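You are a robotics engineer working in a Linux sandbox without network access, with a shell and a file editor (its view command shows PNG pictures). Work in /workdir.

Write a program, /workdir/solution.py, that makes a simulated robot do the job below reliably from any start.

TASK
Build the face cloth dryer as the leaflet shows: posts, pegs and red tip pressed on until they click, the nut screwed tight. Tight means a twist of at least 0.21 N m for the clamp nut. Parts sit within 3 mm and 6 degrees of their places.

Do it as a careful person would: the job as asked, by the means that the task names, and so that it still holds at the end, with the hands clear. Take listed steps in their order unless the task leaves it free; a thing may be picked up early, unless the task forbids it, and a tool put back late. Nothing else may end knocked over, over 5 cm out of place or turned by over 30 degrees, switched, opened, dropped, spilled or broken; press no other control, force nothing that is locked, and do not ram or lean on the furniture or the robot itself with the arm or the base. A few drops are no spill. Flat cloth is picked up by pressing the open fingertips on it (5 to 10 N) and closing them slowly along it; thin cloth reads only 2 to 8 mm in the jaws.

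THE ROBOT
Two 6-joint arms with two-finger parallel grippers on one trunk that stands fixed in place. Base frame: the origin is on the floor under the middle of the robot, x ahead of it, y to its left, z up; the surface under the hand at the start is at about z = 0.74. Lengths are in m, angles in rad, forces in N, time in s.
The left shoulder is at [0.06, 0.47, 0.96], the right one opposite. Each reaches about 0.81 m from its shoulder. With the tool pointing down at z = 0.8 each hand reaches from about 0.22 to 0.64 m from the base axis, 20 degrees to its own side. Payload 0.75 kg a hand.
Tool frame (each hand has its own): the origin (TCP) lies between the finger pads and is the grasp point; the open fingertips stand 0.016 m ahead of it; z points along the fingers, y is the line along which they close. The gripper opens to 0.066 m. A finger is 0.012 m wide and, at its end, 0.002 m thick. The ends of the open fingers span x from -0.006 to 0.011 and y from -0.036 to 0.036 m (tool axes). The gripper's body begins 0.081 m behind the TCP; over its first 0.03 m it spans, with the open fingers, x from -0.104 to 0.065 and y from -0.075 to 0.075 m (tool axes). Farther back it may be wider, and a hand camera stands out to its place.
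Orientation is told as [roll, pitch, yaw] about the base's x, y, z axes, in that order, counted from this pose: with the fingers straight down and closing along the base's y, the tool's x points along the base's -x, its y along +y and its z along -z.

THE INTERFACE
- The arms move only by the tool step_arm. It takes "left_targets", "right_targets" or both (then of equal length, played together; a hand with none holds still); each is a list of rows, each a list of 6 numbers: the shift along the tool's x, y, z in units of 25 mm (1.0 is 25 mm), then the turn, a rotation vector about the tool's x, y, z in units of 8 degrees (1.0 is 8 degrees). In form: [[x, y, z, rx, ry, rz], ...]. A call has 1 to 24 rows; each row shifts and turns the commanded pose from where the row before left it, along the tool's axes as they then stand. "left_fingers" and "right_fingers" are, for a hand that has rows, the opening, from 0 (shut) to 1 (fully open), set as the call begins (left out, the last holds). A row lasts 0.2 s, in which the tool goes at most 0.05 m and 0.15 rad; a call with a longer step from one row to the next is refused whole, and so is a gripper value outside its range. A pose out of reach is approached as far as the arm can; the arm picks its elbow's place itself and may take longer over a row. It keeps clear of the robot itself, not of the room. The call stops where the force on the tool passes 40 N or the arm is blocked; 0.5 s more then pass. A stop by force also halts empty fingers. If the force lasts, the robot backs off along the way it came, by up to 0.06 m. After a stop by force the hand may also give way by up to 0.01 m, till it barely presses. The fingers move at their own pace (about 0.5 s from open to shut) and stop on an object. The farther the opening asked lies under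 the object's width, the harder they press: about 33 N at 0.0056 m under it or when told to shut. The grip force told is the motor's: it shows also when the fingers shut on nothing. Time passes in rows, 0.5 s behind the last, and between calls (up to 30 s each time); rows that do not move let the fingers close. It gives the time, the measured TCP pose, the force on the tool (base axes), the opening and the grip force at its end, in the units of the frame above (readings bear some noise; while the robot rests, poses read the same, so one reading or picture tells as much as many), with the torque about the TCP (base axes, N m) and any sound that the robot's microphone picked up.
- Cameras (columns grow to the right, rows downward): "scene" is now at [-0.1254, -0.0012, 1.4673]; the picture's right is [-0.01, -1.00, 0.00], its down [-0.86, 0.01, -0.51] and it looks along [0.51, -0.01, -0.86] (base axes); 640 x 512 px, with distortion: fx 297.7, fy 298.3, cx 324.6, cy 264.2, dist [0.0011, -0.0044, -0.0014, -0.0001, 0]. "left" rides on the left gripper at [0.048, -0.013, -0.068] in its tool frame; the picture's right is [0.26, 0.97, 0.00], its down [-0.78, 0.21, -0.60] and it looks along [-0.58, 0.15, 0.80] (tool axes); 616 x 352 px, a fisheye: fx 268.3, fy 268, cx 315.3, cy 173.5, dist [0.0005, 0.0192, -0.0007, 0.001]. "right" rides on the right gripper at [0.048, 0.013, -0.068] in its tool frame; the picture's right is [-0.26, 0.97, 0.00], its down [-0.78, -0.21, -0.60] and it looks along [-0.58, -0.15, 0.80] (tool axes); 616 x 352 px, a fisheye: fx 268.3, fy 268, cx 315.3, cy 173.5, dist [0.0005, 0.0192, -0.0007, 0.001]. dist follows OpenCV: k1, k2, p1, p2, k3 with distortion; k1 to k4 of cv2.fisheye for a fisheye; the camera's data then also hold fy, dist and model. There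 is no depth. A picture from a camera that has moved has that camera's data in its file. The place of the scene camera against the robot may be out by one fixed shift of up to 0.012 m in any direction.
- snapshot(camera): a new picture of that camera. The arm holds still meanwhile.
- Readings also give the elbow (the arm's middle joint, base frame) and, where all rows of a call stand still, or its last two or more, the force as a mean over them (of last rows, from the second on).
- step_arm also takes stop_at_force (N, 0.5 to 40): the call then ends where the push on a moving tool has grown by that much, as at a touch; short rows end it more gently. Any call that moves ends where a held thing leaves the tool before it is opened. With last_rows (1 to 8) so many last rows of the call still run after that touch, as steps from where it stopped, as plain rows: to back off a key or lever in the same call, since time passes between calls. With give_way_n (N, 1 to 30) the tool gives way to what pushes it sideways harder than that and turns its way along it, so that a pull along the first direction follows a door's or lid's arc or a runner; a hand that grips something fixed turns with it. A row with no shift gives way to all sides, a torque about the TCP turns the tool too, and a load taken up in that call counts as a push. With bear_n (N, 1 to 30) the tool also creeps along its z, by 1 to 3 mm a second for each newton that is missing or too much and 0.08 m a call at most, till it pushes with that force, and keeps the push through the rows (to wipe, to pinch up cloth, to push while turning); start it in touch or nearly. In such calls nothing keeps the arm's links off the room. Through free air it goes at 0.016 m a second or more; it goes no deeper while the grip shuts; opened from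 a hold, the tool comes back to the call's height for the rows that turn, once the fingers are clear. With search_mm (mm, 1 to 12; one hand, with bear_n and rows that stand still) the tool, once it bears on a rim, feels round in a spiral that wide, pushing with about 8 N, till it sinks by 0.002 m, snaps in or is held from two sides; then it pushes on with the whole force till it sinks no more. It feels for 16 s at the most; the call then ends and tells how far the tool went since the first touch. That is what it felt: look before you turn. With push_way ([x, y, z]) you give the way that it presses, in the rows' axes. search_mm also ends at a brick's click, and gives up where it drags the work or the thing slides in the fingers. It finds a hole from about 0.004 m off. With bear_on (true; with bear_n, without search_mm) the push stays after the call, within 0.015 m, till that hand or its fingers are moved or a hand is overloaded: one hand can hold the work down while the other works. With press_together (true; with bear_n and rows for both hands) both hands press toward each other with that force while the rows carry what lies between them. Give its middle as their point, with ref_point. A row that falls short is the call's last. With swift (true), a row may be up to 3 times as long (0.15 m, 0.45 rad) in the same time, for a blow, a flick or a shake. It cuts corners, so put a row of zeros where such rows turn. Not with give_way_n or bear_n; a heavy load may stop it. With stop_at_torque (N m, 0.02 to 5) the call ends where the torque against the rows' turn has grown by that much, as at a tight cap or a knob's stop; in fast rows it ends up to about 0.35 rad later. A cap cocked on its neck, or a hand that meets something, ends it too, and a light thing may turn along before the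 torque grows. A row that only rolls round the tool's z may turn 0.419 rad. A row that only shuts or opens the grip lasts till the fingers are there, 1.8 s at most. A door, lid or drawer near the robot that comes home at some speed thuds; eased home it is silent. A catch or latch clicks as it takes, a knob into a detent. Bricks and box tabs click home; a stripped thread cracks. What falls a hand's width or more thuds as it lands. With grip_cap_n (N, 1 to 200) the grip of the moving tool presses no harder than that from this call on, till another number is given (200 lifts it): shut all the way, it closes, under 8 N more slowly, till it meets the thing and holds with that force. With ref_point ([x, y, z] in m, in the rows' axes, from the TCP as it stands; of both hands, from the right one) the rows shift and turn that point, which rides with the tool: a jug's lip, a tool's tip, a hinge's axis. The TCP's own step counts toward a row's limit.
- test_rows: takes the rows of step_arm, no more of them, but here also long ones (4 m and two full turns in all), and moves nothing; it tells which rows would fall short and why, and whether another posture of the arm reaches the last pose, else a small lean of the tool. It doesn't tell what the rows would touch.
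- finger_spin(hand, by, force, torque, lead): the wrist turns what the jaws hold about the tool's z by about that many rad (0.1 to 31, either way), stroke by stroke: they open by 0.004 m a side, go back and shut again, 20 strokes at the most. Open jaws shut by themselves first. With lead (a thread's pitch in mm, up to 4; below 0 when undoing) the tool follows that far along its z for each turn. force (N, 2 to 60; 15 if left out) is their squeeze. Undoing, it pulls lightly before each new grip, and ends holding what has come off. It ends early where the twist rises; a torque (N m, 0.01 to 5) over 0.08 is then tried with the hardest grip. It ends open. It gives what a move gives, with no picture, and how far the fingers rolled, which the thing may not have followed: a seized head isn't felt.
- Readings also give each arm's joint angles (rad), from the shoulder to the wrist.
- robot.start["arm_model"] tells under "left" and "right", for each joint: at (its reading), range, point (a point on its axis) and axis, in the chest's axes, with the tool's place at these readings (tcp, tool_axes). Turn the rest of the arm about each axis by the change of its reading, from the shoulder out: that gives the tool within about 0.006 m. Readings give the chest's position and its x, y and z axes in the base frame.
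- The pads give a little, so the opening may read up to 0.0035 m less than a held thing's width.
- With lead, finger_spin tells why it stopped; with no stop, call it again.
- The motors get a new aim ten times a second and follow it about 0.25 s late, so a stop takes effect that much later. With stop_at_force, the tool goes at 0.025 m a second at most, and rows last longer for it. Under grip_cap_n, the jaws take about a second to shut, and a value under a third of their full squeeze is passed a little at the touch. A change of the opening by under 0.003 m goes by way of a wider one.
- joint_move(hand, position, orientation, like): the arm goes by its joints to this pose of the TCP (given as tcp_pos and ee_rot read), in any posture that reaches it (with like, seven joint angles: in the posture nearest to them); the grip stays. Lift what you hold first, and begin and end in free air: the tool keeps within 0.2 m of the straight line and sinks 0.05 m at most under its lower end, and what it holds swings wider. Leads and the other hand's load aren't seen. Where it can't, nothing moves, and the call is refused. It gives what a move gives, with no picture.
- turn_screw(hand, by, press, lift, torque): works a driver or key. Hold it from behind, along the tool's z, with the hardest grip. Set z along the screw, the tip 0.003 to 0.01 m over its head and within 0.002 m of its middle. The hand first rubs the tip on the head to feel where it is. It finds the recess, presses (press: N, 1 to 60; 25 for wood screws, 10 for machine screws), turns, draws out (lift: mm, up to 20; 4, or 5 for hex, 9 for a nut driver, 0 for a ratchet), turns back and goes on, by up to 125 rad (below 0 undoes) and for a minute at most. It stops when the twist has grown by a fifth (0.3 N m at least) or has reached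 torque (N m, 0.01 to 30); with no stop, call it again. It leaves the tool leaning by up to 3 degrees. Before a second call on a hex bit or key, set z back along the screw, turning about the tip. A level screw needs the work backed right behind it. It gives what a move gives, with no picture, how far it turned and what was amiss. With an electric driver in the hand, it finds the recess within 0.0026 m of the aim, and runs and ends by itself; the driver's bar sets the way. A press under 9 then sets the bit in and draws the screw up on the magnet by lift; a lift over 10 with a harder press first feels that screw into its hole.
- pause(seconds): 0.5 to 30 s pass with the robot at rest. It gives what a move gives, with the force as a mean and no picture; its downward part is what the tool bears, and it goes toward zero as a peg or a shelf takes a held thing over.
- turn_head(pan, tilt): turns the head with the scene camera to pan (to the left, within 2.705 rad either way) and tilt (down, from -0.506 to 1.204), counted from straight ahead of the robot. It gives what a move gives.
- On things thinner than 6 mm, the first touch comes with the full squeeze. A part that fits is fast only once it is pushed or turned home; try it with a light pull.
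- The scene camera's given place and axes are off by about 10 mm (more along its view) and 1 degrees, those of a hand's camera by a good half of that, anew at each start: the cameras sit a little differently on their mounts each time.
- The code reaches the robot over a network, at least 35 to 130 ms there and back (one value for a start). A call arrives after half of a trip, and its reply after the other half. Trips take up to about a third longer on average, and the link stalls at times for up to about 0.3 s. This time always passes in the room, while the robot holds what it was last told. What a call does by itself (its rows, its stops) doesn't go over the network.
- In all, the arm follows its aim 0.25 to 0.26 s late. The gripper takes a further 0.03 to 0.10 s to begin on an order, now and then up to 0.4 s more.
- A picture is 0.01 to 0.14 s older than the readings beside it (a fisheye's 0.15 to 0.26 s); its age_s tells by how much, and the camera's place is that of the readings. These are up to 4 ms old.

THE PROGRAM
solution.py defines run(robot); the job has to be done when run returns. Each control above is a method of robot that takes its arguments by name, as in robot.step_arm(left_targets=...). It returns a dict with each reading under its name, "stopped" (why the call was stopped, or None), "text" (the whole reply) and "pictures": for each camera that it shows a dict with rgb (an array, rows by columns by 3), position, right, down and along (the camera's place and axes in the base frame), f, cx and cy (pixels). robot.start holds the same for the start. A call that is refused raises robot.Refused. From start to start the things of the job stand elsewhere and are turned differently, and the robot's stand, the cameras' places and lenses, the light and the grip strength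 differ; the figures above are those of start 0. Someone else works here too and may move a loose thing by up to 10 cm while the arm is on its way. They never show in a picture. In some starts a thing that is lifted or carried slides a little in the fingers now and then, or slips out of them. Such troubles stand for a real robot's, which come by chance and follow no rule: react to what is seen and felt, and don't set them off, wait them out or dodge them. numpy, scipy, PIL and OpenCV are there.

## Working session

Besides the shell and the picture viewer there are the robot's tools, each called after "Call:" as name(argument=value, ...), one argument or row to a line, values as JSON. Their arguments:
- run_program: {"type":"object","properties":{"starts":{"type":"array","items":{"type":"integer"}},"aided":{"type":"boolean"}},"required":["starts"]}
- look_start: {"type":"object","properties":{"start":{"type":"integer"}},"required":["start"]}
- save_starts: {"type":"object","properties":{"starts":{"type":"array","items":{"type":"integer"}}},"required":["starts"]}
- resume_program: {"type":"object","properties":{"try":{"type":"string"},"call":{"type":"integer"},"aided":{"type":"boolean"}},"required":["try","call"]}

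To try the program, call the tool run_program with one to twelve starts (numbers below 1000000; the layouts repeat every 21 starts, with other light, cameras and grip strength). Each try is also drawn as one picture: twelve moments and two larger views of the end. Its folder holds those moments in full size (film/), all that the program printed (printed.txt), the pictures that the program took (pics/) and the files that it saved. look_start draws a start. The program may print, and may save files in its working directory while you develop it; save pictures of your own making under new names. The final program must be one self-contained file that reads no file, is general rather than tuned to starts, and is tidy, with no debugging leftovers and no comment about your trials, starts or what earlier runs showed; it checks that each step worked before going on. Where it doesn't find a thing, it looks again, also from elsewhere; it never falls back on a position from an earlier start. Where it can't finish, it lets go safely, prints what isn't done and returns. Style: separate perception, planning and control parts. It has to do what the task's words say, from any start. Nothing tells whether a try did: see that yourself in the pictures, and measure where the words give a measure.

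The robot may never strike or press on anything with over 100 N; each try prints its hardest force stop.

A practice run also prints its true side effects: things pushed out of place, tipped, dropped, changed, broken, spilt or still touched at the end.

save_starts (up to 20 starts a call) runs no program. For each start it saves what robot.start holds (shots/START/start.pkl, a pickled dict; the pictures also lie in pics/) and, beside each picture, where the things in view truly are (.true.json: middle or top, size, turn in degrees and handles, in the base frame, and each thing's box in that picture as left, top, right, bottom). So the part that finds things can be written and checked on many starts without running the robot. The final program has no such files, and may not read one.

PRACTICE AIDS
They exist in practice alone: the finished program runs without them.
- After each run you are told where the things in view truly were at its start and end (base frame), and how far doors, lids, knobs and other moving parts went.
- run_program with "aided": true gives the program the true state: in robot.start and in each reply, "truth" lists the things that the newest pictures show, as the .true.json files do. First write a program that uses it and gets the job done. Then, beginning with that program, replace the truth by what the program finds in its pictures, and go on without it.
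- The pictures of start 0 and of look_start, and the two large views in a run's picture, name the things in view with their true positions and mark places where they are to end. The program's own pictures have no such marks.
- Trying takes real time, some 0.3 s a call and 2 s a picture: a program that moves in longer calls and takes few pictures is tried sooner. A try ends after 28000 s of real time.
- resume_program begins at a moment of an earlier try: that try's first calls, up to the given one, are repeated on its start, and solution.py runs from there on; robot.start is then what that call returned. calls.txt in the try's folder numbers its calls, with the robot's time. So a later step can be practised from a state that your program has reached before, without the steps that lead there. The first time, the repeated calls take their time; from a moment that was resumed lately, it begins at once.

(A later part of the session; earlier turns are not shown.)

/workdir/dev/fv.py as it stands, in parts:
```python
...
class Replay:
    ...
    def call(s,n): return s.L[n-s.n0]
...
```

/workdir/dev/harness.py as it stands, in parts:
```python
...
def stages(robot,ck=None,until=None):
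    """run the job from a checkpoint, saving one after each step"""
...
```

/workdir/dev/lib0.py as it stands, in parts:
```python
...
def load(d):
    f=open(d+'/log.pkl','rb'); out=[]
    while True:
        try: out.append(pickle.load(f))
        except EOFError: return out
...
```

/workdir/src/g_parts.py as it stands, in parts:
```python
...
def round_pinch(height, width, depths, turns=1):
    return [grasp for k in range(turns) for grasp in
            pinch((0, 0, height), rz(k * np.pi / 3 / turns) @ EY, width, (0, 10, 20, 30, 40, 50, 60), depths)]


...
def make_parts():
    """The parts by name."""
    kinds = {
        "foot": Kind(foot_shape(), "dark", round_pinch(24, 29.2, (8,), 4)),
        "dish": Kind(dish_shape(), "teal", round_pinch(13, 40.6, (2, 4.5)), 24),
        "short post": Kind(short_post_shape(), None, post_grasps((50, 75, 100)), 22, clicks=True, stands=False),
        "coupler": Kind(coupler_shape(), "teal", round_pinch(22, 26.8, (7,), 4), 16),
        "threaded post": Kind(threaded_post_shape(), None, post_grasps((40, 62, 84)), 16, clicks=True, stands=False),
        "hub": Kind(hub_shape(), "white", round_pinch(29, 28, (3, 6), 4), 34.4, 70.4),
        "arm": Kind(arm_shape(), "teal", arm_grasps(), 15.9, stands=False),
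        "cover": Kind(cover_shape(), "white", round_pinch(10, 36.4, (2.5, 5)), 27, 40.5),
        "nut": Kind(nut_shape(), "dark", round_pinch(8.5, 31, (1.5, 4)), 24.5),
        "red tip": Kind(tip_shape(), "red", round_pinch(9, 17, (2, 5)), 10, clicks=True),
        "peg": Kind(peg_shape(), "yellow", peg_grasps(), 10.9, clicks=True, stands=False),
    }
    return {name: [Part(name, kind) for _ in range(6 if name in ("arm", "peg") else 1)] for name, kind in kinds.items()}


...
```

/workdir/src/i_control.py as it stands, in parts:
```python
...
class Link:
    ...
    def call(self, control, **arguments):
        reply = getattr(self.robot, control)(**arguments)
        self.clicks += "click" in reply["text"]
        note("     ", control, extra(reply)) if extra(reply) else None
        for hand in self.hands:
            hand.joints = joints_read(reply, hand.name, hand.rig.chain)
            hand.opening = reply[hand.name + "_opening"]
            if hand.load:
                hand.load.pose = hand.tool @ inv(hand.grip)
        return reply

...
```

```bash
cd /workdir; cat src/e_search.py src/f_clearance.py; cat dev/fv.py; cat solution.py
```

```text
# ======================================================================
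# Perception: finding things in pictures
# ======================================================================

def grid(low, high, spacing):
    axes = [np.arange(a, b + spacing / 2, spacing) for a, b in zip(low, high)]
    return np.stack(np.meshgrid(*axes, indexing="ij"), -1)


def rotations(vectors):
    return Rotation.from_rotvec(vectors).as_matrix()


def balance_white(rig, pictures, table):
    """Set the rig's white to the shade of the bare table."""
    points = grid([0.3, -0.55, table], [0.8, 0.55, table], 8 * MM).reshape(-1, 3)
    shades = []
    for picture in pictures:
        pixels = picture.project(points)
        shades.append(picture.lookup(cv2.blur(picture.rgb, (5, 5)), pixels[picture.lookup(picture.clear, pixels)]) + 4.0)
    shades = np.vstack(shades)
    tint = np.log(shades[:, [0, 2]] / shades[:, 1:2])
    plain = (np.abs(tint - [-0.05, -0.1]) < [0.35, 0.25]).all(1)
    plain &= shades[:, 1] > 0.6 * np.percentile(shades[plain, 1], 80)
    plain &= np.abs(tint[:, 0] - np.percentile(tint[plain, 0], 30)) < 0.03
    rig.white = np.median(shades[plain], 0)
    for picture in pictures:
        picture.refresh()


def covered(picture, bodies, grow=2):
    """The mask of all that these bodies take up in the picture."""
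    mask = np.zeros(picture.clear.shape, np.uint8)
    to_camera = inv(picture.pose)
    for body in bodies:
        for skin in body.shape.coarse_skins:
            seen = apply(to_camera @ body.pose, skin)
            seen = seen[seen[:, 2] > 0.1 * np.linalg.norm(seen, axis=1)]
            if len(seen) > 2:
                cv2.fillConvexPoly(mask, cv2.convexHull(picture.pixels(seen).round().astype(np.int32)), 1)
    return cv2.dilate(mask, np.ones((2 * grow + 1,) * 2, np.uint8)) > 0


def find_boards(picture, table, size=(317 * MM, 266 * MM), cell=4 * MM):
    """Frames at the middles of the two wooden boards, the left one first; None if not both show."""
    peaks = []
    plane = grid([-0.45, -0.9, 0], [0.45, 0.9, 0], cell)[:, :, 0]
    inner, outer = (tuple(int((side + grown) / cell) | 1 for side in size[::-1]) for grown in (0, 0.04))
    for yaw in np.arange(-30, 31, 1.5) * DEG:
        points = apply(frame(rz(yaw), (0.55, 0, table + 8 * MM)), plane)
        pixels = picture.project(points.reshape(-1, 3)).reshape(*plane.shape[:2], 2)
        gain = (picture.lookup(picture.colour("wood"), pixels) - picture.lookup(picture.colour("table"), pixels))
        gain = gain * picture.lookup(picture.clear, pixels)
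        within, around = (cv2.boxFilter(gain, -1, box, normalize=False) for box in (inner, outer))
        score = within / np.prod(inner) - (around - within) / (np.prod(outer) - np.prod(inner))
        for _ in range(2):
            best = np.unravel_index(score.argmax(), score.shape)
            peaks.append((score[best], frame(rz(yaw), points[best])))
            score[:, max(best[1] - inner[0], 0):best[1] + inner[0]] = -1
    peaks.sort(key=lambda peak: -peak[0])
    second = next(peak for peak in peaks if np.linalg.norm((peak[1] - peaks[0][1])[:3, 3]) > size[1])
    return sorted([peaks[0][1], second[1]], key=lambda T: -T[1, 3]) if second[0] > 0.6 else None


def find_leaflet(picture, shape, table, rack):
    """The pose behind the rack at which the card's face best covers white, with bare table round it."""
    _, y1, z1 = shape.high
    slope = shape.corners[0][shape.corners[0][:, 2].argmax(), 0] / z1
    face = np.array([[z * slope, y, z] for z in np.linspace(0.01, z1 / 2, 5) for y in np.linspace(0.01 - y1, y1 - 0.01, 15)])
    around = np.array([[-0.012, y, 0] for y in np.linspace(-y1, y1, 20)] +
                      [[x, side * (y1 + 0.03), 0] for x in np.linspace(0, 0.06, 5) for side in (1, -1)])
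    white, places = picture.colour("white"), grid([0.3, -0.2, 0], [0.5, 0.08, 0], 6 * MM).reshape(-1, 3)
    places = places + [*rack[:2, 3], table]
    best = (0, None)
    for yaw in np.arange(-14, 15, 2) * DEG:
        share = [picture.lookup(white, picture.project((places[:, None] + probes @ rz(yaw).T).reshape(-1, 3)))
                 .reshape(len(places), -1).mean(1) for probes in (face, around)]
        score = share[0] - 0.5 * share[1]
        if score.max() > best[0]:
            best = (score.max(), frame(rz(yaw), places[score.argmax()]))
    return best[1]


def find_front_edge(pictures, table, rack):
    """A frame on the table's front edge, with its x pointing into the table."""
    plane = grid([rack[0, 3] - 0.18, -0.5, table], [rack[0, 3] + 0.02, 0.4, table], 2 * MM)[:, ::10, 0]
    shows, sees = np.zeros(plane.shape[:2]), np.full(plane.shape[:2], 1e-3)
    for picture in pictures:
        pixels = picture.project(plane.reshape(-1, 3)).reshape(*plane.shape[:2], 2)
        sees += picture.lookup(picture.clear, pixels)
        shows += picture.lookup(picture.clear, pixels) * picture.lookup(picture.colour("table"), pixels)
    total = np.cumsum(shows / sees, 0)
    step = (total[16:] - 2 * total[8:-8] + total[:-16]) / 8 * (sees[:-16] > 0.5)
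    x, y, _ = plane[step.argmax(0) + 8, np.arange(plane.shape[1])][step.max(0) > 0.5].T
    slope = theilslopes(x, y)[0]
    return frame(rz(-slope), (np.median(x - slope * y), 0, table))


class Finder:
    """Finds loose things of one shape and colour in a few pictures.

    The pictures vote on which cells of space hold the colour, poses are tried against these cells,
    and the best ones are fitted to the edges in the pictures, which confirm them or not.
    """

    CELL = 1.5 * MM

    def __init__(self, pictures, known, table, rng):
        self.pictures, self.known, self.table, self.rng = pictures, list(known), table, rng

    def _weights(self, picture, points, pixels):
        return picture.lookup(self._free[picture], pixels) * ramp(np.linalg.norm(points - picture.pose[:3, 3], axis=1), 0.75, 0.25)

    def _votes(self, colour, points, pictures):
        shows, sees = np.zeros(len(points)), np.zeros(len(points))
        for picture in pictures:
            pixels = picture.project(points)
            weight = self._weights(picture, points, pixels)
            sees += weight
            shows += weight * picture.lookup(picture.colour(colour), pixels)
        return (shows / (sees + 0.15)) ** 2

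    def _patches(self, colour, low, high):
        """Boxes on the table over which the colour shows, the largest first."""
        plane = grid([*low, 0], [*high, 0], 4 * MM)[:, :, 0]
        layers = [self._votes(colour, plane.reshape(-1, 3) + EZ * (self.table + height * MM), self.pictures)
                  for height in (6, 16, 28)]
        marked = (np.max(layers, 0).reshape(plane.shape[:2]) > 0.4).astype(np.uint8)
        count, labels = cv2.connectedComponents(cv2.dilate(marked, np.ones((5, 5), np.uint8)))
        patches = [plane[(labels == i) & (marked > 0)] for i in range(1, count)]
        return sorted((patch for patch in patches if len(patch) > 4), key=len, reverse=True)

    def _guesses(self, body, patch, upright):
        """The few distinct poses that best fill the patch's cells, with their scores."""
        shape, rng = body.shape, self.rng
        cell = max(self.CELL, shape.radius / 25)
        low = np.r_[patch.min(0)[:2] - 0.02, self.table - 0.015]
        cells = grid(low, np.r_[patch.max(0)[:2] + 0.02, self.table + 0.07], cell)
        ground = patch + EZ * self.table
        pictures = sorted(self.pictures, key=lambda p: -self._weights(p, ground, p.project(ground)).sum())[:6]
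        coarse = self._votes(body.colour, cells[::2, ::2, ::2].reshape(-1, 3), pictures) > 0.1
        near = binary_dilation(coarse.reshape(cells[::2, ::2, ::2].shape[:3]))
        near = near[np.ix_(*(np.arange(n) // 2 for n in cells.shape[:3]))]
        filled = np.zeros(near.shape)
        filled[near] = self._votes(body.colour, cells[near], pictures)
        filled[[0, -1]] = filled[:, [0, -1]] = filled[:, :, [0, -1]] = 0
        seeds = cells[(filled > 0.4) & (cells[..., 2] > self.table) & (cells[..., 2] < self.table + 0.05)]
        if len(seeds) < 5:
            return []
        inner, shell = shape.probes
        probes = np.vstack([inner, shell])
        worth = np.r_[np.full(len(inner), 1 / len(inner)), np.full(len(shell), -0.5 / len(shell))]

        def score(R, p):
            at = probes @ R.transpose(0, 2, 1) + p[:, None]
            index = np.clip(((at - low) / cell + 0.5).astype(int), 0, np.array(filled.shape) - 1)
            lowest = at[:, :len(inner), 2].min(1) - self.table
            astray = 0.15 * ramp(lowest, -1 * MM, -8 * MM) + 0.3 * ramp(lowest, 14 * MM, 35 * MM)
            astray = astray + upright * ramp(R[:, 2, 2], 0.95, 0.8)
            return filled[index[..., 0], index[..., 1], index[..., 2]] @ worth - astray

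        count = 4000 if upright else 30000
        rests = shape.rests[:1] if upright else shape.rests
        R = rotations(rng.uniform(-np.pi, np.pi, (count, 1)) * EZ) @ rests[rng.integers(len(rests), size=count)]
        R = rotations(rng.normal(size=(count, 3)) * rng.choice([0, 0.1, 0.3], (count, 1))) @ R
        p = seeds[rng.integers(len(seeds), size=count)] - (R @ inner[rng.integers(len(inner), size=count), :, None])[..., 0]
        scores = score(R, p)
        for keep, size in ((500, 5), (350, 4), (250, 3), (180, 2), (120, 1.5), (90, 1), (70, 0.7)):
            keep //= 4 if upright else 1
            best = np.argsort(-scores)[:keep]
            steps = rng.normal(size=(keep, 24, 6)) * size * MM * (rng.random((keep, 24, 6)) < 0.5)
            steps[:, 0] = 0
            turns = (steps[..., 3:] * shape.turn_scale).reshape(-1, 3)
            R, p = R[best].repeat(24, 0) @ rotations(turns), p[best].repeat(24, 0) + steps[..., :3].reshape(-1, 3)
            scores = score(R, p)
            winners = scores.reshape(keep, 24).argmax(1) + 24 * np.arange(keep)
            R, p, scores = R[winners], p[winners], scores[winners]
        guesses = []
        for i in np.argsort(-scores):
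            pose = frame(R[i], p[i]) @ shift(*-shape.middle)
            if scores[i] > max(0.3, scores.max() - 0.15) and all(shape.differs(pose, other) for _, other in guesses):
                guesses.append((scores[i], pose))
        return guesses[:3]

    def _confirmed(self, body, pose):
        """The guess fitted to the edges, and the share of these that the pictures confirm."""
        pictures = best_pictures(self.pictures, body.moved(pose), 4)
        results = []
        for change in body.shape.lookalikes:
            trial = body.moved(pose @ change)
            Fit(pictures, {trial: spread(4, 8)}, self.known, steady=True).run((5, 3), (2.5, 2, 1.5, 1.2))
            results.append((support(pictures, trial, self.known), trial.pose))
        (share, count), pose = max(results, key=lambda result: result[0][0])
        return share * min(1, count / 40), pose

    def find(self, bodies, low, high, upright=False, least=0.5):
        """Give poses to as many of these like bodies as show between two corners; return those."""
        waiting, found = list(bodies), []
        self._free = {p: p.clear & ~covered(p, [b for b in self.known if b.colour != "wood"] + p.other_hands)
                      for p in self.pictures}
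        weak = []
        patches = self._patches(bodies[0].colour, low, high)
        while patches and waiting:
            patch, body = patches.pop(0), waiting[0]
            if len(patch) * (4 * MM) ** 2 < 0.25 * body.shape.least_shadow:
                continue
            tried = [(*self._confirmed(body, pose), score) for score, pose in self._guesses(body, patch, upright)]
            if not tried:
                continue
            share, pose, _ = max(tried, key=lambda trial: trial[0] + 0.5 * trial[2])
            if share < least + 0.15:
                weak.append((share, pose))
                continue
            found.append(self._take(waiting, pose))
            rest = patch[body.shape.distance(apply(inv(pose), np.c_[patch[:, :2], np.full(len(patch), body.middle[2])])) > 6 * MM]
            if len(rest) > 4:
                patches.insert(0, rest)
        for share, pose in sorted(weak, key=lambda trial: -trial[0]):
            if waiting and share > least:
                found.append(self._take(waiting, pose))
        return found

    def _take(self, waiting, pose):
        body = waiting.pop(0)
        body.pose = pose
        self.known.append(body)
        self._free = {p: free & ~covered(p, [body]) for p, free in self._free.items()}
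        return body


def best_pictures(pictures, body, count):
    """The pictures that show most of the body, and largest."""
    points = apply(body.pose, body.shape.probes[0] + body.shape.middle)
    worth = [p.lookup(p.clear, p.project(points)).mean() ** 2 / np.linalg.norm(p.pose[:3, 3] - body.middle)
             for p in pictures]
    return [pictures[i] for i in np.argsort(worth)[::-1][:count] if worth[i] > 0]


# ======================================================================
# Planning: reach and clearance
# ======================================================================

class Cloud:
    """Balls that cover the skin of a rigid thing, in small groups for a quick first test."""

    def __init__(self, points, radii):
        groups = [np.arange(len(points))]
        while len(groups[0]) > 16:
            groups = [half for group in groups for half in
                      np.array_split(group[np.argsort(points[group, np.ptp(points[group], axis=0).argmax()])], 2)]
        index = np.array([np.resize(group, len(groups[0])) for group in groups])
        self.points, self.radii = points[index], np.broadcast_to(radii, len(points))[index]
        self.centres = self.points.mean(1)
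        self.bounds = (np.linalg.norm(self.points - self.centres[:, None], axis=2) + self.radii).max(1)

    def room(self, poses, obstacles, room):
        """The given room, or less where the obstacles come nearer. Deep overlaps are not told apart."""
        room = np.array(np.broadcast_to(room, len(poses)), float)
        if not len(poses):
            return room
        turns, places = poses[:, :3, :3].transpose(0, 2, 1), poses[:, None, :3, 3]
        centres = self.centres @ turns + places
        low, high = centres.min((0, 1)), centres.max((0, 1))
        for body in obstacles:
            shape, middle = body.shape, body.middle
            if np.maximum(low - middle, middle - high).max() > shape.radius + self.bounds.max() + room.max():
                continue
            back, live = inv(body.pose), np.flatnonzero(room > -4 * MM)
            local = apply(back, centres[live])
            gap = np.maximum(shape.low - local, local - shape.high).max(2) - self.bounds
            i, group = np.nonzero(gap < room[live, None])
            near = shape.distance(local[i, group]) - self.bounds[group] < room[live[i]]
            i, group = live[i[near]], group[near]
            for part in range(0, len(i), 2000):
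                k, g = i[part:part + 2000], group[part:part + 2000]
                points = apply(back, self.points[g] @ turns[k] + places[k]).reshape(-1, 3)
                np.minimum.at(room, k, (shape.distance(points).reshape(len(k), -1) - self.radii[g]).min(1))
        return room


def finger_cloud():
    fine, coarse = np.vstack(FINGER.skins(2.5 * MM)), np.vstack(FINGER.skins(7 * MM))
    points = np.vstack([fine[fine[:, 2] > -8 * MM], coarse[coarse[:, 2] <= -8 * MM]])
    return Cloud(points, 3 * MM * ramp(points[:, 2], 0, -50 * MM))


FINGER_CLOUD = finger_cloud()
PALM_CLOUD = Cloud(np.vstack(PALM.skins(16 * MM)), 8 * MM)
LINK_BALL = Cloud(np.zeros((1, 3)), 55 * MM)
FINGERTIP = np.array([3.3, 0, 16.6]) * MM
WIDE_OPEN = 66 * MM


def gripper_room(tools, openings, obstacles, most=10 * MM):
    """How near the obstacles come to a gripper at each of these tool frames."""
    aside = np.tile(np.eye(4), (len(tools), 1, 1))
    room = PALM_CLOUD.room(tools, obstacles, most)
    for side in (1, -1):
        aside[:, 1, 1], aside[:, 1, 3] = side, side * np.asarray(openings) / 2
        room = FINGER_CLOUD.room(tools @ aside, obstacles, room)
    return room


def gripper_bodies(tool, opening):
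    return [Body("palm", PALM, pose=tool)] + [Body("finger", FINGER, pose=tool @ side) for side in finger_frames(opening)]


class Hand:
    """One arm as the planner knows it. Its joint angles are always those that would be read."""

    SWEEP = np.array([0.55, 0.55, 0.42, 0.18, 0.22, 0.1])

    def __init__(self, name, rig, joints, opening):
        self.name, self.rig, self.joints, self.opening = name, rig, joints, opening
        self.shoulder = rig.chain.shoulder
        self.rest = np.array([0.15 * np.sign(self.shoulder[1]), -0.75, 1.9, 0.0, 1.3, 0.0])
        self.load = self.grip = self.width = self.other = None

    @property
    def tool(self):
        return self.rig.tool(self.joints)

    def tools(self, q):
        return shift(*self.rig.errors[6:9]) @ self.rig.chain.links(q + self.rig.errors[:6])[2]

    def nearest(self, tools, q):
        errors = self.rig.errors
        return self.rig.chain.nearest(shift(*-errors[6:9]) @ tools, q + errors[:6]) - errors[:6]

    @staticmethod
    def strain(q):
        """How unfit postures are for fine work; infinite for those that the arm cannot take."""
        slack = np.minimum(q - Chain.LOW, Chain.HIGH - q).min(-1)
        bend, wrist = q[..., 2] - 0.2, np.abs(q[..., 4])
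        motor_in = wrist - 1.65 - 0.55 * ramp(np.cos(q[..., 5]) * np.sign(q[..., 4]), -0.8, 0.1)
        cost = 0.5 * ramp(slack, 0.3, 0.05) + 0.8 * ramp(bend, 0.75, 0.2) ** 2 + 0.4 * ramp(wrist, 0.35, 0.05)
        cost = cost + 0.1 * np.abs(q[..., 3]) + 0.02 * np.abs(q[..., 5])
        return np.where((slack > 0.04) & (bend > 0.2) & (motor_in < 0), cost, np.inf)

    def postures(self, tools, *side_trips):
        """For each tool frame the best posture and its strain, if short straight moves reach its side trips."""
        errors = self.rig.errors
        both = wrap(self.rig.chain.solve(shift(*-errors[6:9]) @ tools) - errors[:6])
        costs = self.strain(both)
        for trip in side_trips:
            i, k = np.nonzero(np.isfinite(costs))
            there = self.nearest(trip[i], both[i, k])
            costs[i, k] += np.where(np.abs(there - both[i, k]).max(1) < 0.9, 0.2 * self.strain(there), np.inf)
        return both[np.arange(len(both)), costs.argmin(1)], costs.min(1)

    def link_room(self, q, obstacles, room):
        elbow, wrist, _ = self.rig.chain.links(q)
        balls = [(self.shoulder + 2 * elbow) / 3] + [elbow + share * (wrist - elbow) for share in np.linspace(0, 1, 7)]
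        poses = np.tile(np.eye(4), (len(balls) * len(elbow), 1, 1))
        poses[:, :3, 3] = np.vstack(balls)
        return LINK_BALL.room(poses, obstacles, np.tile(np.broadcast_to(room, len(elbow)), len(balls))).reshape(len(balls), -1).min(0)

    def room(self, q, obstacles, most=30 * MM):
        """How near the obstacles come to the arm, with what it holds, in each posture."""
        tools = self.tools(q)
        room = self.link_room(q, obstacles, gripper_room(tools, self.opening, obstacles, most))
        return self.load.kind.cloud.room(tools @ inv(self.grip), obstacles, room) if self.load else room

    def bodies(self, q=None):
        """The arm as a set of obstacles."""
        q = self.joints if q is None else q
        elbow, wrist, _ = (x[0] for x in self.rig.chain.links(q))
        links = [Body("link", LINK, pose=frame(turn_onto(EZ, b - a), a)) for a, b in ((self.shoulder, elbow), (elbow, wrist))]
        return links + gripper_bodies(self.rig.tool(q), self.opening)


def find_path(hand, goal, obstacles, front_edge, rng, margin=20 * MM):
    """Postures after the present one, with straight free ways between them, that end at the goal; or None."""
    ends = np.array([hand.joints, goal])
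    room_at_ends = hand.room(ends, obstacles)
    least_x = min(front_edge + 0.04, hand.tools(ends)[:, 0, 3].min() - 5 * MM) if hand.load else 0.15

    def free(q):
        away = np.linalg.norm((q[:, None] - ends) * hand.SWEEP, axis=2)
        needed = np.minimum(margin, (room_at_ends - 1.5 * MM + 0.12 * away).min(1))
        ok = (np.isfinite(hand.strain(q)) | (away.min(1) < 0.02)) & (hand.tools(q)[:, 0, 3] > least_x)
        ok[ok] = hand.room(q[ok], obstacles, margin + MM) > needed[ok]
        return ok

    def way_free(a, b):
        steps = int(np.abs(b - a) @ hand.SWEEP / (14 * MM)) + 2
        return free(np.linspace(a, b, steps)[2::5]).all() and free(np.linspace(a, b, steps)).all()

    if way_free(*ends):
        return [goal]
    lifts = [hand.nearest(shift(z=up) @ hand.tools(ends) @ shift(z=-back), ends)
             for up in (0, 0.04, 0.09, 0.16) for back in (0, 0.04, 0.09) if up or back]
    lifts += [ends + [0, -a, a * b, 0, a * c, 0] for a in (0.2, 0.45) for b, c in ((0, 1), (0.7, 0))]
    nodes, known = np.vstack([ends] + [q[free(q)] for q in (np.nan_to_num(np.vstack(lifts), nan=9.0),)]), {}
    for attempt in range(6):
        share = rng.random((40 + 20 * attempt, 1))
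        extra = ends[0] + share * (ends[1] - ends[0]) - [0, 0.25, 0, 0, 0, 0]
        extra = extra + rng.normal(size=extra.shape) * [0.2, 0.25, 0.25, 0.3, 0.4, 0.4] * (1 + 0.4 * attempt)
        nodes = np.vstack([nodes, extra[free(extra)]])
        steps = np.abs(nodes[:, None] - nodes)
        lengths = (steps * [1.7, 1.7, 1.3, 1, 1, 1]).max(2) + 0.5 * steps @ hand.SWEEP + 0.35
        for _ in range(60):
            for (a, b), ok in known.items():
                lengths[a, b] = lengths[b, a] = lengths[a, b] * ok
            before = dijkstra(lengths, indices=0, return_predecessors=True)[1]
            route = [1]
            while before[route[0]] >= 0:
                route.insert(0, before[route[0]])
            if route[0] != 0:
                break
            for a, b in zip(route, route[1:]):
                if (a, b) not in known:
                    known[a, b] = way_free(nodes[a], nodes[b])
                if not known[a, b]:
                    break
            else:
                return list(nodes[route[1:]])
    return None
"""usage: fv.py RUN n1 n2 ... [z=size] : draws the fits that ended at these call numbers"""
from harness import *
def fits(d):
    f=open(d+'/fits.pkl','rb'); out=[]
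    while True:
        try: out.append(pickle.load(f))
        except EOFError: return out
def rundir(r): return glob.glob('/workdir/runs/%s*'%r)[0]
class Replay:
    def __init__(s,r):
        s.d=rundir(r); s.L=load(s.d); s.F=fits(s.d)
        ck=glob.glob(s.d+'/ck_*.pkl'); st=s.L[0][2]
        n0=int(open(s.d+'/n0').read()) if os.path.exists(s.d+'/n0') else int(open(s.d+'/notes.txt').read().split()[0][1:])
        s.n0=n0; s.B=Builder(Fake(pickle.load(open('/workdir/shots/0/start.pkl','rb'))))
        s.parts=[p for ps in s.B.world.parts.values() for p in ps]
    def call(s,n): return s.L[n-s.n0]
    def fit(s,n,when='after'):
        f=next(f for f in s.F if f['n']==n); restore(s.B,f[when]); H=s.B.world.hands; pics=[]
        for h,q,op,jit in f['pics']:
            m=n
            while H[h].name not in s.call(m)[2].get('pictures',{}): m-=1
            p=Picture(s.call(m)[2]['pictures'][H[h].name],H[h].rig,q,op,H[h].other.bodies())
            if when=='after': p.jitter=jit
            pics.append(p)
        return f,pics,[s.parts[i] for i in f['doubts']]
if __name__=='__main__':
    R=Replay(sys.argv[1]); o=dict(a.split('=') for a in sys.argv[2:] if '=' in a); ims=[];lab=[]
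    for n in [int(a) for a in sys.argv[2:] if '=' not in a]:
        f,pics,bodies=R.fit(n,'before' if o.get('redo') else o.get('when','after'))
        if o.get('redo'):
            old=[b.pose for b in bodies]; t=time.time(); r=R.B.scout.measure(pics,dict(zip(bodies,f['doubts'].values())),**f['k'])
            print(n,np.round(f['r'],2),np.round(r,2),*[np.round(offset(b.pose,T)/([MM]*3+[DEG]*3),1) for b,T in zip(bodies,old)],'%.1fs'%(time.time()-t))
        for p in pics:
            box='auto'
            if 'w' in o:
                c=p.project(apply(bodies[0].pose,np.array(eval(o.get('at','[0,0,0]')))*MM)[None])[0].astype(int); w=int(o['w'])//2
                c=np.clip(c,w,p.size-w); box=(c[0]-w,c[1]-w,c[0]+w,c[1]+w)
            if o.get('full'): box=None
            ims.append(draw(p,[] if o.get('raw') else bodies,int(o.get('z',400)),box,gamma=float(o.get('g',.7)),others=R.B.world.things())); lab.append(n)
    mosaic(ims,int(o.get('c',4)),'/workdir/v/a.png',lab)
import sys; sys.path.insert(0,'/workdir/dev')
from harness import *
def run(robot):
    stages(robot,'/workdir/runs/012_start0/ck_foot.pkl','hub1')
```

```bash
cd /workdir; cat dev/lib0.py | head -40; cat > dev/t40.py <<'E'
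from fv import *
R=Replay('017'); r=R.call(174)[2]; print(r.keys()); print(r['text'][-400:])
E
cd dev; python t40.py; tail -3 ../runs/017_start0/calls.txt | cut -c1-200; ls ../runs/017_start0 ../runs/017_start0/film
```

```text
import numpy as np, os, sys, time, json, pickle
from scipy.spatial.transform import Rotation as Rot
np.set_printoptions(precision=4,suppress=True,linewidth=200)
R0=np.diag([-1.,1,-1])
def pose(r,h):
    return np.array(r[h+'_tcp_pos']), Rot.from_euler('xyz',r[h+'_ee_rot']).as_matrix()@R0
def rpy(a): return Rot.from_euler('xyz',a).as_matrix()@R0
def rows_to(p,R,p1,R1,n=None,step=0.04,ang=0.13):
    rv=Rot.from_matrix(R.T@R1).as_rotvec()
    if n is None: n=max(1,int(np.ceil(max(np.linalg.norm(p1-p)/step,np.linalg.norm(rv)/ang))))
    rows=[];Rc=R
    for i in range(n):
        d=Rc.T@(p1-p)/n
        rows.append([float(x) for x in list(d/0.025)+list(np.degrees(rv/n)/8)])
        Rc=Rc@Rot.from_rotvec(rv/n).as_matrix()
    return rows
class Log:
    def __init__(s,robot):
        s._r=robot; s.start=robot.start; s.Refused=robot.Refused; s.last=robot.start
        s._f=open('log.pkl','wb'); pickle.dump(('start',{},robot.start),s._f); s._f.flush()
    def __getattr__(s,n):
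        f=getattr(s._r,n)
        def g(**k):
            r=f(**k)
            if 'left_tcp_pos' in r: s.last=r
            pickle.dump((n,k,r),s._f); s._f.flush()
            return r
        return g
def load(d):
    f=open(d+'/log.pkl','rb'); out=[]
    while True:
        try: out.append(pickle.load(f))
        except EOFError: return out
def extra(r):
    return [l for l in r['text'].split('\n') if not l.startswith(('left_','right_','chest','head','time','left joints','right joints'))]
dict_keys(['stopped', 'text', 'time', 'left_tcp_pos', 'left_ee_rot', 'left_force', 'left_wrist_torque', 'left_opening', 'left_grasp_force', 'left_joint angles', 'left_elbow', 'right_tcp_pos', 'right_ee_rot', 'right_force', 'right_wrist_torque', 'right_opening', 'right_grasp_force', 'right_joint angles', 'right_elbow', "left joints allow a turn about the tool's z of", 'chest position', 'chest axes', 'head pan, tilt', 'heard', 'pictures'])
orque: [-0.04, -0.02, 0.09]
right_opening: 0.0658
right_grasp_force: 0.1
right_joint angles: [0.377, 0.515, 0.0, 1.871, 0.976, 0.913, -1.382]
right_elbow: [0.2453, -0.3995, 1.1924]
left joints allow a turn about the tool's z of: [3.665, -2.443]
chest position: [-0.0, 0.0, 0.96]
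chest axes: [[1.0, 0.0, 0.0001], [0.0, 1.0, -0.0001], [-0.0001, 0.0001, 1.0]]
head pan, tilt: [-0.099, 0.949]
heard: snap
307 475.7 s step_arm
308 475.9 s snapshot
309 476.0 s snapshot
../runs/017_start0:
aims.pkl
calls.txt
ck_coupler1.pkl
ck_dish1.pkl
ck_hub1.pkl
ck_shortpost1.pkl
ck_threadedpost1.pkl
film
film.png
fits.pkl
log.pkl
n0
notes.txt
pics
printed.txt
solution.py

../runs/017_start0/film:
00_146s.png
01_165s.png
02_184s.png
03_207s.png
04_231s.png
05_259s.png
06_289s.png
07_321s.png
08_360s.png
09_401s.png
10_448s.png
11_476s.png
```

```bash
cd /workdir; python - <<'E'
import re
p='src/i_control.py'; s=open(p).read()
s=s.replace('''self.clicks += "click" in reply["text"]''','''self.clicks += any(sound in str(reply.get("heard")) for sound in ("snap", "click"))''')
open(p,'w').write(s)
p='src/g_parts.py'; s=open(p).read()
s=s.replace('round_pinch(22, 26.8, (7,), 4), 16)','round_pinch(22, 26.8, (7,), 4), 16, clicks=True)')
open(p,'w').write(s)
E
cat > dev/go.sh <<'E'
#!/bin/bash
# go.sh RUN TAG UNTIL : dev solution that resumes from a checkpoint; prints the call number
if [ "$1" = "-" ]; then ck=None; else d=$(ls -d /workdir/runs/$1* | head -1); ck="'$d/ck_$2.pkl'"; echo $(basename $d) $(grep "CHECK $2\$" $d/notes.txt | cut -d' ' -f1); fi
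u=None; [ -n "$3" ] && u="'$3'"
cat > /workdir/solution.py <<F
import sys; sys.path.insert(0,'/workdir/dev')
from harness import *
def run(robot):
    stages(robot,$ck,$u)
F
E
chmod +x dev/go.sh; dev/go.sh 017 hub1 arm6
```

```text
017_start0 [309
```

Call:
resume_program(
  try="017_start0",
  call=309,
)

```text
start 0: the program ran to its end; ended at 809 s after 227 calls; force stops 6, the hardest at 50 N; side effects: dryer arm2 on the floor; dryer arm3 is still touched; picture: runs/018_start0/film.png
truly, at the start (base frame, m): dryer foot middle [0.587, -0.046, 0.758], turned -85.0 degrees; drip dish middle [0.577, 0.288, 0.757], turned 2.0 degrees; arm hub middle [0.663, 0.113, 0.766], turned 81.0 degrees; dryer arm middle [0.403, -0.279, 0.753], turned -86.0 degrees; dryer arm middle [0.343, -0.253, 0.745], turned 91.0 degrees; dryer arm middle [0.451, -0.291, 0.753], turned 148.0 degrees; dryer arm middle [0.319, -0.477, 0.742], turned -56.0 degrees; dryer arm middle [0.621, -0.257, 0.753], turned -68.0 degrees; dryer arm middle [0.404, -0.095, 0.745], turned -131.0 degrees; hub cover middle [0.467, 0.147, 0.756], turned 58.0 degrees; short post middle [0.468, 0.335, 0.814], turned -90.0 degrees; post coupler middle [0.416, 0.026, 0.759], turned -106.0 degrees; threaded post middle [0.468, 0.275, 0.829], turned -90.0 degrees; hanging peg middle [0.628, -0.379, 0.755], turned 73.0 degrees; hanging peg middle [0.558, -0.197, 0.747], turned 14.0 degrees; hanging peg middle [0.625, -0.2, 0.747], turned 67.0 degrees
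truly, at the end (base frame, m): dryer foot middle [0.403, -0.123, 0.758], turned -79.0 degrees; drip dish middle [0.402, -0.123, 0.761], turned 36.0 degrees; arm hub middle [0.404, -0.12, 0.927], turned 34.0 degrees; dryer arm middle [0.356, -0.271, 0.758], turned 79.0 degrees; dryer arm middle [0.341, -0.244, 0.745], turned 95.0 degrees; dryer arm middle [0.453, -0.019, 1.099], turned 53.0 degrees; dryer arm middle [0.622, -0.257, 0.753], turned -68.0 degrees; dryer arm middle [0.46, -0.248, 0.753], turned 122.0 degrees; hub cover middle [0.466, 0.147, 0.756], turned 58.0 degrees; short post middle [0.403, -0.123, 0.821], turned -19.0 degrees; post coupler middle [0.403, -0.123, 0.89], turned -84.0 degrees; threaded post middle [0.4, -0.072, 0.774], turned -80.0 degrees; hanging peg middle [0.628, -0.379, 0.755], turned 73.0 degrees; hanging peg middle [0.558, -0.197, 0.747], turned 14.0 degrees; hanging peg middle [0.625, -0.2, 0.747], turned 67.0 degrees; hanging peg middle [0.675, -0.331, 0.755], turned 33.0 degrees
trying again: the fingers missed the arm
trying again: the right arm cannot reach there
trying again: the fingers missed the arm
trying again: the fingers missed the arm
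trying again: the fingers missed the arm
trying again: the fingers missed the arm
Traceback (most recent call last):
  File "/workdir/dev/harness.py", line 63, in stages
    B.add(name,open_places(B,name)); tag=name.replace(' ','')+str(sum(p.parent is not None for p in W.parts[name])); B.save(tag)
    ~~~~~^^^^^^^^^^^^^^^^^^^^^^^^^^
  File "/workdir/src/k_task.py", line 256, in add
    raise Trouble(f"the {name} could not be joined")
core.Trouble: the arm could not be joined
```

```bash
cd /workdir; cut -c1-200 runs/018_start0/notes.txt | head -90
```

```text
[309 475s 3c]  pick arm 1.56 right [[1.41, 0.32], [1.41, 0.32], [1.41, 0.32]]
[311 481s 4c]   look arm 0.86 [-0.6 -0.5  0.  -0.8 -0.2  1.5]
[318 490s 4c]   grip arm right miss [-0.3  0.1  0.9] width 9.0/9.9
[319 491s 4c]   direct 1.43 handover 2.49
[328 512s 5c]   joint [0.74 0.12] [ 0.5 -1.3 -0.4  0.  -0.5  0.5] [-0.1 -1.3  2.4  0.2  0.1 -0. ] astray [-0.3 -0.  31.   0.2  0.3  0.2]
[331 514s 6c]   joint [0.68 0.11] [ 0.6 -1.6  0.2 -0.4 -0.1  0.2] [ 1.9 -5.3  4.5 -0.  -0.1  0. ] astray [ 3.6 -4.  19.2  0.6  0.2  0.4]
[333 516s 6c]   before [ 0.  -0.3 18.4  0.1 -0.   0.1]
[334 518s 6c]   lower  [-1.1  0.7  9.1  0.   0.1 -0.2]
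[335 520s 6c]   drive  [-0.8  0.5 -0.5  0.   0.1 -0.4]
[336 521s 6c]   press  4 [ 1.2 -0.1 -6.1  0.8 -0.6  0.3]
[339 522s 6c]   joint [0.82 0.12] [-1.6  1.9 -0.4  2.2 -1.3 -0.3] [ 0.8  0.4 -1.7 -0.3  0.1 -0.5] astray [ 3.6 -0.1 -5.3 -1.8 -0.4  0.4]
[343 526s 7c]   joint [0.13 0.14] [-0.5  0.9 -3.1  0.4  0.1  1.3] [ 0.4  1.2 -1.2  0.4 -0.2  0.2] astray [ 4.3  0.4 -7.2 -1.7 -0.7  1.5]
[343 526s 7c] CHECK arm1
[343 526s 8c]  pick arm 1.68 right [[1.41, 0.32], [1.41, 0.32], [1.41, 0.32]]
[349 535s 8c]   look arm 0.77 [-1.9 -2.6  1.6 -1.1 -1.2 -1.3]
[354 542s 8c]   grip arm right miss [-0.3  1.3 -0.6] width 8.6/9.9
[355 543s 8c]   direct 1.53 handover 2.49
[361 556s 9c]   joint [0.77 0.26] [-0.2  2.3  0.2  4.1  2.   1.8] [-2.  -3.2  0.5  0.1  0.2  0.9] astray [-3.3 -3.7 33.3 -4.  -0.   1. ]
[364 557s 9c]   joint [0.75 0.25] [-0.2  0.   0.3 -2.6 -1.8 -0.2] [ 0.1 -2.2  0.1  0.  -0.2 -0.4] astray [-1.2 -1.5 21.5  3.2 -0.5  0.6]
[365 559s 9c]   before [ 0.3 -0.4 18.3  0.3 -0.4  0.1]
[366 561s 9c]   lower  [-0.1  0.1  8.2  0.2 -0.4 -0.1]
[367 562s 9c]   drive  [ 1.5 -0.2 -2.2  0.1 -0.3  0.1]
[368 563s 9c]   press  4 [ 2.8 -0.2 -5.   0.6 -1.   0.3]
[371 564s 9c]   joint [0.82 0.31] [-1.2  0.2  0.   2.4  1.3 -1.1] [-2.3  0.7 -3.4  0.1 -0.1  0.2] astray [ 2.2  0.6 -1.5 -2.1 -0.8 -1.1]
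[375 568s 10c]   joint [0.23 0.27] [-0.5 -3.5 -2.2 -0.4 -1.6 -5.4] [ 0.2 -0.8 -0.4  0.1 -0.1  1.4] astray [ 4.3  1.6 -3.3 -0.7  0.3 -7.8]
[375 568s 10c] CHECK arm2
[375 568s 10c]  pick arm 2.61 right [[1.4, 0.34], [1.4, 0.34], [1.4, 0.34]]
[376 574s 12c]       step_arm ['heard: thud, thud']
[379 577s 12c]   look arm 0.84 [-1.3  0.7  0.5  0.3 -1.8  0.1]
[385 585s 12c]   grip arm right miss [-0.2 -3.5 -0.7] width 9.0/9.9
[386 586s 12c]   direct inf handover 2.50
[393 598s 13c]   meet arm 0.72 [-1.1 -0.2  0.2 -0.5 -0.1  1. ]
[398 605s 13c]   grip arm left miss [ 0.4 -0.5 -0.4] width 8.9/8.6
[400 607s 13c]   direct inf handover 1.56
[410 623s 13c]   meet arm 0.68 [ 2.1  1.8  0.9  0.6 -1.3 -1.2]
[414 628s 13c]   grip arm right miss [ 0.9 -0.8 -0.6] width 8.7/8.6
[416 631s 14c]   direct 0.12 handover 2.50
[421 640s 14c]   joint [0.78 0.26] [-0.8 -0.9 -0.1  0.2 -0.5  0.8] [ 4.3 -1.1 -0.9 -0.2  0.1  2. ] astray [ 0.8 -5.1 33.3  0.2  0.3 -1.3]
[424 642s 15c]   joint [0.66 0.34] [-0.9 -2.4 -1.5  1.5 -6.9 -0.2] [ 2.4 -4.  -0.7  0.1  0.1  3.4] astray [-1.8 -2.  24.1  7.8  0.5 -3.5]
[427 646s 15c]   before [-0.3  0.3 18.4 -0.5 -0.2 -0.1]
[428 647s 15c]   lower  [ 0.3 -1.5  6.4 -0.7 -0.5 -0.1]
[429 648s 15c]   drive  [-0.4 -1.9 -3.7 -0.6 -0.3 -0.1]
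[430 650s 15c]   press  4 [-0.8 -1.5 -4.3 -0.5 -0.2 -0.2]
[433 651s 15c]   joint [0.73 0.27] [-1.1 -0.4  0.8  0.4 -0.4  0.4] [-3.1 -0.6  1.1  0.9  0.3  0.6] astray [-0.8  0.3 -4.   0.2 -0.7 -0.4]
[434 653s 15c]       step_arm ['heard: thud']
[437 654s 15c]   joint [0.09 0.26] [ 1.4  0.4  0.6  0.5 -0.1 -3.6] [-6.4  0.  -0.5  0.2  0.3 -2. ] astray [-0.   9.  -2.7  0.6 -0.5 -2. ]
[437 654s 15c] CHECK arm3
[437 654s 16c]  pick arm 2.63 right [[1.43, 0.34], [1.43, 0.34], [1.43, 0.34]]
[442 664s 17c]   look arm 0.57 [-1.8  0.4  0.2  0.2  0.5  0.8]
[443 666s 17c]       step_arm ['stops so far: 1, the hardest at 42 N', 'stopped in row 5 (right hand): the force on the tool passed its limit at 42 N (the readings are from after the stop); the comman
[444 668s 17c]       step_arm ['stops so far: 2, the hardest at 44 N', 'stopped in row 3 (right hand): the force on the tool passed its limit at 44 N (the readings are from after the stop); the comman
[445 669s 17c]       step_arm ['stops so far: 3, the hardest at 44 N', 'stopped in row 3 (right hand): the force on the tool passed its limit at 43 N (the readings are from after the stop); the comman
[446 670s 17c]       step_arm ['stops so far: 4, the hardest at 48 N', 'stopped in row 5 (right hand): the force on the tool passed its limit at 48 N (the readings are from after the stop); the comman
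[447 672s 17c]       step_arm ['stops so far: 5, the hardest at 48 N', 'stopped in row 3 (right hand): the force on the tool passed its limit at 45 N (the readings are from after the stop); the comman
[448 673s 17c]       step_arm ['stops so far: 6, the hardest at 50 N', 'stopped in row 4 (right hand): the force on the tool passed its limit at 50 N (the readings are from after the stop); the comman
[449 674s 17c]       step_arm ['stops so far: 6, the hardest at 50 N']
[449 674s 17c]   grip arm right miss [ 12.7   9.2 -22.4] width 3.6/11.1
[450 675s 17c]       step_arm ['stops so far: 6, the hardest at 50 N']
[451 677s 17c]       step_arm ['stops so far: 6, the hardest at 50 N']
[451 677s 17c] !! trying again: the fingers missed the arm
[451 677s 17c]  pick arm 2.86 right [[1.43, 0.34], [1.43, 0.34], [1.43, 0.34]]
[452 678s 17c]       joint_move ['stops so far: 6, the hardest at 50 N']
[453 682s 17c]       step_arm ['stops so far: 6, the hardest at 50 N']
[454 686s 17c]       step_arm ['stops so far: 6, the hardest at 50 N']
[455 687s 17c]       step_arm ['stops so far: 6, the hardest at 50 N']
[456 687s 17c]   look arm 0.64 [ 5.4 -0.7  0.9  2.6 -3.  -2.6]
[457 689s 17c]       step_arm ['stops so far: 6, the hardest at 50 N']
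[458 690s 17c]       step_arm ['stops so far: 6, the hardest at 50 N']
[459 692s 17c]       step_arm ['stops so far: 6, the hardest at 50 N']
[460 693s 17c]       step_arm ['stops so far: 6, the hardest at 50 N']
[460 693s 17c]   grip arm right miss [ 0.5 -0.6  0.5] width 8.7/9.9
[461 694s 17c]       step_arm ['stops so far: 6, the hardest at 50 N']
[461 694s 18c]   direct inf handover 2.51
[462 696s 18c]       step_arm ['stops so far: 6, the hardest at 50 N']
[463 698s 18c]       joint_move ['stops so far: 6, the hardest at 50 N']
[464 701s 18c]       step_arm ['stops so far: 6, the hardest at 50 N']
[465 706s 18c]       step_arm ['stops so far: 6, the hardest at 50 N']
[466 708s 18c]       step_arm ['stops so far: 6, the hardest at 50 N']
[467 711s 18c]       step_arm ['stops so far: 6, the hardest at 50 N']
[468 712s 18c]       joint_move ['stops so far: 6, the hardest at 50 N']
[469 716s 18c]       step_arm ['stops so far: 6, the hardest at 50 N']
[470 717s 18c]       step_arm ['stops so far: 6, the hardest at 50 N']
[472 717s 18c]   meet arm 0.47 [-3.3 -2.5  0.6 -1.1  0.3  0.1]
[473 719s 18c]       step_arm ['stops so far: 6, the hardest at 50 N']
[474 720s 18c]       step_arm ['stops so far: 6, the hardest at 50 N']
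[475 722s 18c]       step_arm ['stops so far: 6, the hardest at 50 N']
[476 723s 18c]       step_arm ['stops so far: 6, the hardest at 50 N']
[476 723s 18c]   grip arm left miss [-0.1 -0.5 -0.1] width 8.8/8.6
[477 724s 18c]       step_arm ['stops so far: 6, the hardest at 50 N']
[478 725s 18c]       step_arm ['stops so far: 6, the hardest at 50 N']
```

View /workdir/runs/018_start0/film.png

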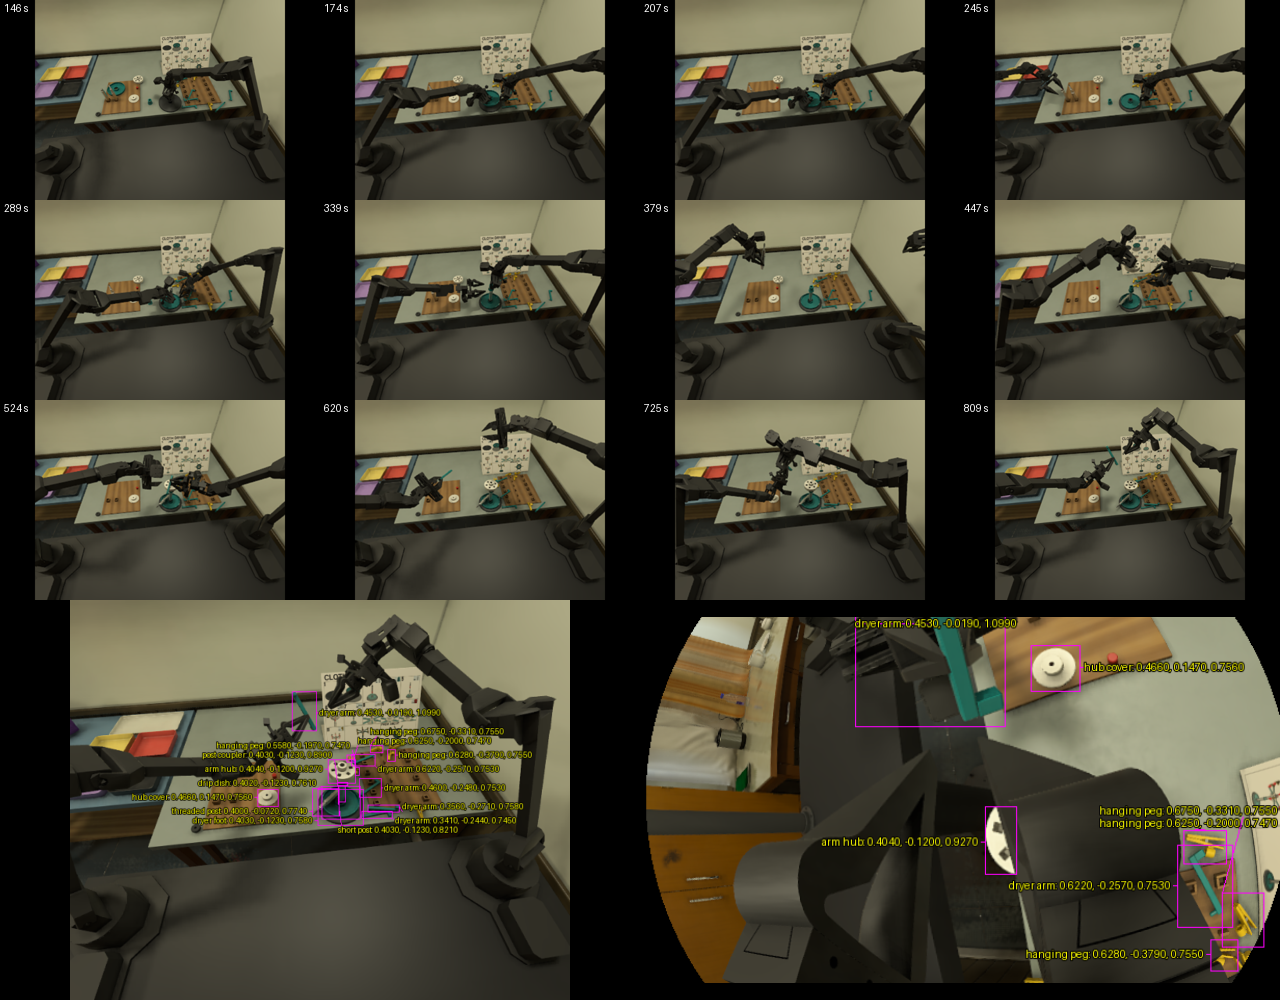

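```bash
cd /workdir/runs; paste <(cut -d' ' -f1-4 017_start0/calls.txt) <(cut -d' ' -f1-4 018_start0/calls.txt) <(cut -d' ' -f1-4 012_start0/calls.txt)| awk 'NR%12==0 || (NR>82 && NR<92)' | head -40; cd ../dev; python - <<'E'
from fv import *
a=load('/workdir/runs/017_start0')[-1][2]; b=load('/workdir/runs/018_start0')[0][2]
for k in ('time','left_tcp_pos','right_tcp_pos'): print(a.get(k),b.get(k))
a=load('/workdir/runs/012_start0'); b=load('/workdir/runs/017_start0')[0][2]; c=load('/workdir/runs/016_start0')[0][2]
a=a[86-37][2]
for k in ('time','left_tcp_pos','right_tcp_pos'): print(a.get(k),b.get(k),c.get(k))
E
```

```text
12 22.1 s snapshot	12 22.1 s snapshot	12 22.1 s snapshot
24 46.9 s step_arm	24 46.9 s step_arm	24 46.9 s step_arm
36 70.7 s snapshot	36 70.7 s snapshot	36 70.7 s snapshot
48 97.0 s step_arm	48 97.0 s step_arm	48 97.0 s step_arm
60 116.6 s step_arm	60 116.6 s step_arm	60 116.6 s step_arm
72 132.8 s step_arm	72 132.8 s step_arm	72 132.8 s step_arm
83 144.3 s step_arm	83 144.3 s step_arm	83 144.3 s step_arm
84 145.4 s step_arm	84 145.4 s step_arm	84 145.4 s step_arm
85 147.0 s step_arm	85 147.0 s step_arm	85 147.0 s step_arm
86 146.5 s snapshot	86 146.5 s snapshot	86 147.1 s snapshot
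87 151.7 s step_arm	87 151.7 s step_arm	87 151.7 s step_arm
88 151.9 s snapshot	88 151.9 s snapshot	88 151.8 s snapshot
89 153.7 s step_arm	89 153.7 s step_arm	89 153.5 s step_arm
90 154.7 s step_arm	90 154.7 s step_arm	90 154.6 s step_arm
91 155.8 s step_arm	91 155.7 s step_arm	91 155.6 s step_arm
96 167.8 s step_arm	96 167.8 s step_arm	96 165.6 s step_arm
108 181.7 s step_arm	108 181.6 s step_arm	108 182.6 s step_arm
120 199.5 s step_arm	120 199.4 s step_arm	120 206.4 s snapshot
132 219.0 s step_arm	132 218.8 s step_arm	132 223.9 s snapshot
144 241.5 s step_arm	144 241.2 s step_arm	144 251.1 s step_arm
156 259.1 s step_arm	156 258.6 s step_arm	156 295.9 s step_arm
168 276.9 s step_arm	168 276.4 s step_arm	168 314.8 s snapshot
180 298.4 s step_arm	180 297.8 s step_arm	180 344.6 s step_arm
192 315.7 s step_arm	192 315.1 s step_arm	192 370.8 s snapshot
204 335.9 s step_arm	204 335.4 s step_arm	204 390.4 s snapshot
216 350.0 s step_arm	216 349.4 s step_arm	216 418.9 s step_arm
228 365.4 s step_arm	228 364.7 s step_arm	228 444.0 s step_arm
240 386.5 s step_arm	240 385.8 s step_arm	240 458.1 s step_arm
252 397.1 s step_arm	252 396.2 s step_arm	
264 416.4 s snapshot	264 415.4 s snapshot	
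276 431.0 s step_arm	276 430.0 s step_arm	
288 449.3 s step_arm	288 448.2 s step_arm	
300 467.9 s step_arm	300 466.9 s step_arm	
	312 483.1 s step_arm	
	324 505.8 s step_arm	
	336 521.1 s step_arm	
	348 535.0 s step_arm	
	360 555.6 s snapshot	
	372 566.0 s step_arm	
	384 583.8 s step_arm	
None 475.0
None [0.3792, -0.0966, 1.0453]
None [0.3255, -0.2021, 1.05]
None 146.5 146.5
None [0.297, 0.5058, 1.1845] [0.2972, 0.5058, 1.1844]
None [0.4051, -0.1151, 0.8086] [0.405, -0.1151, 0.8086]
```

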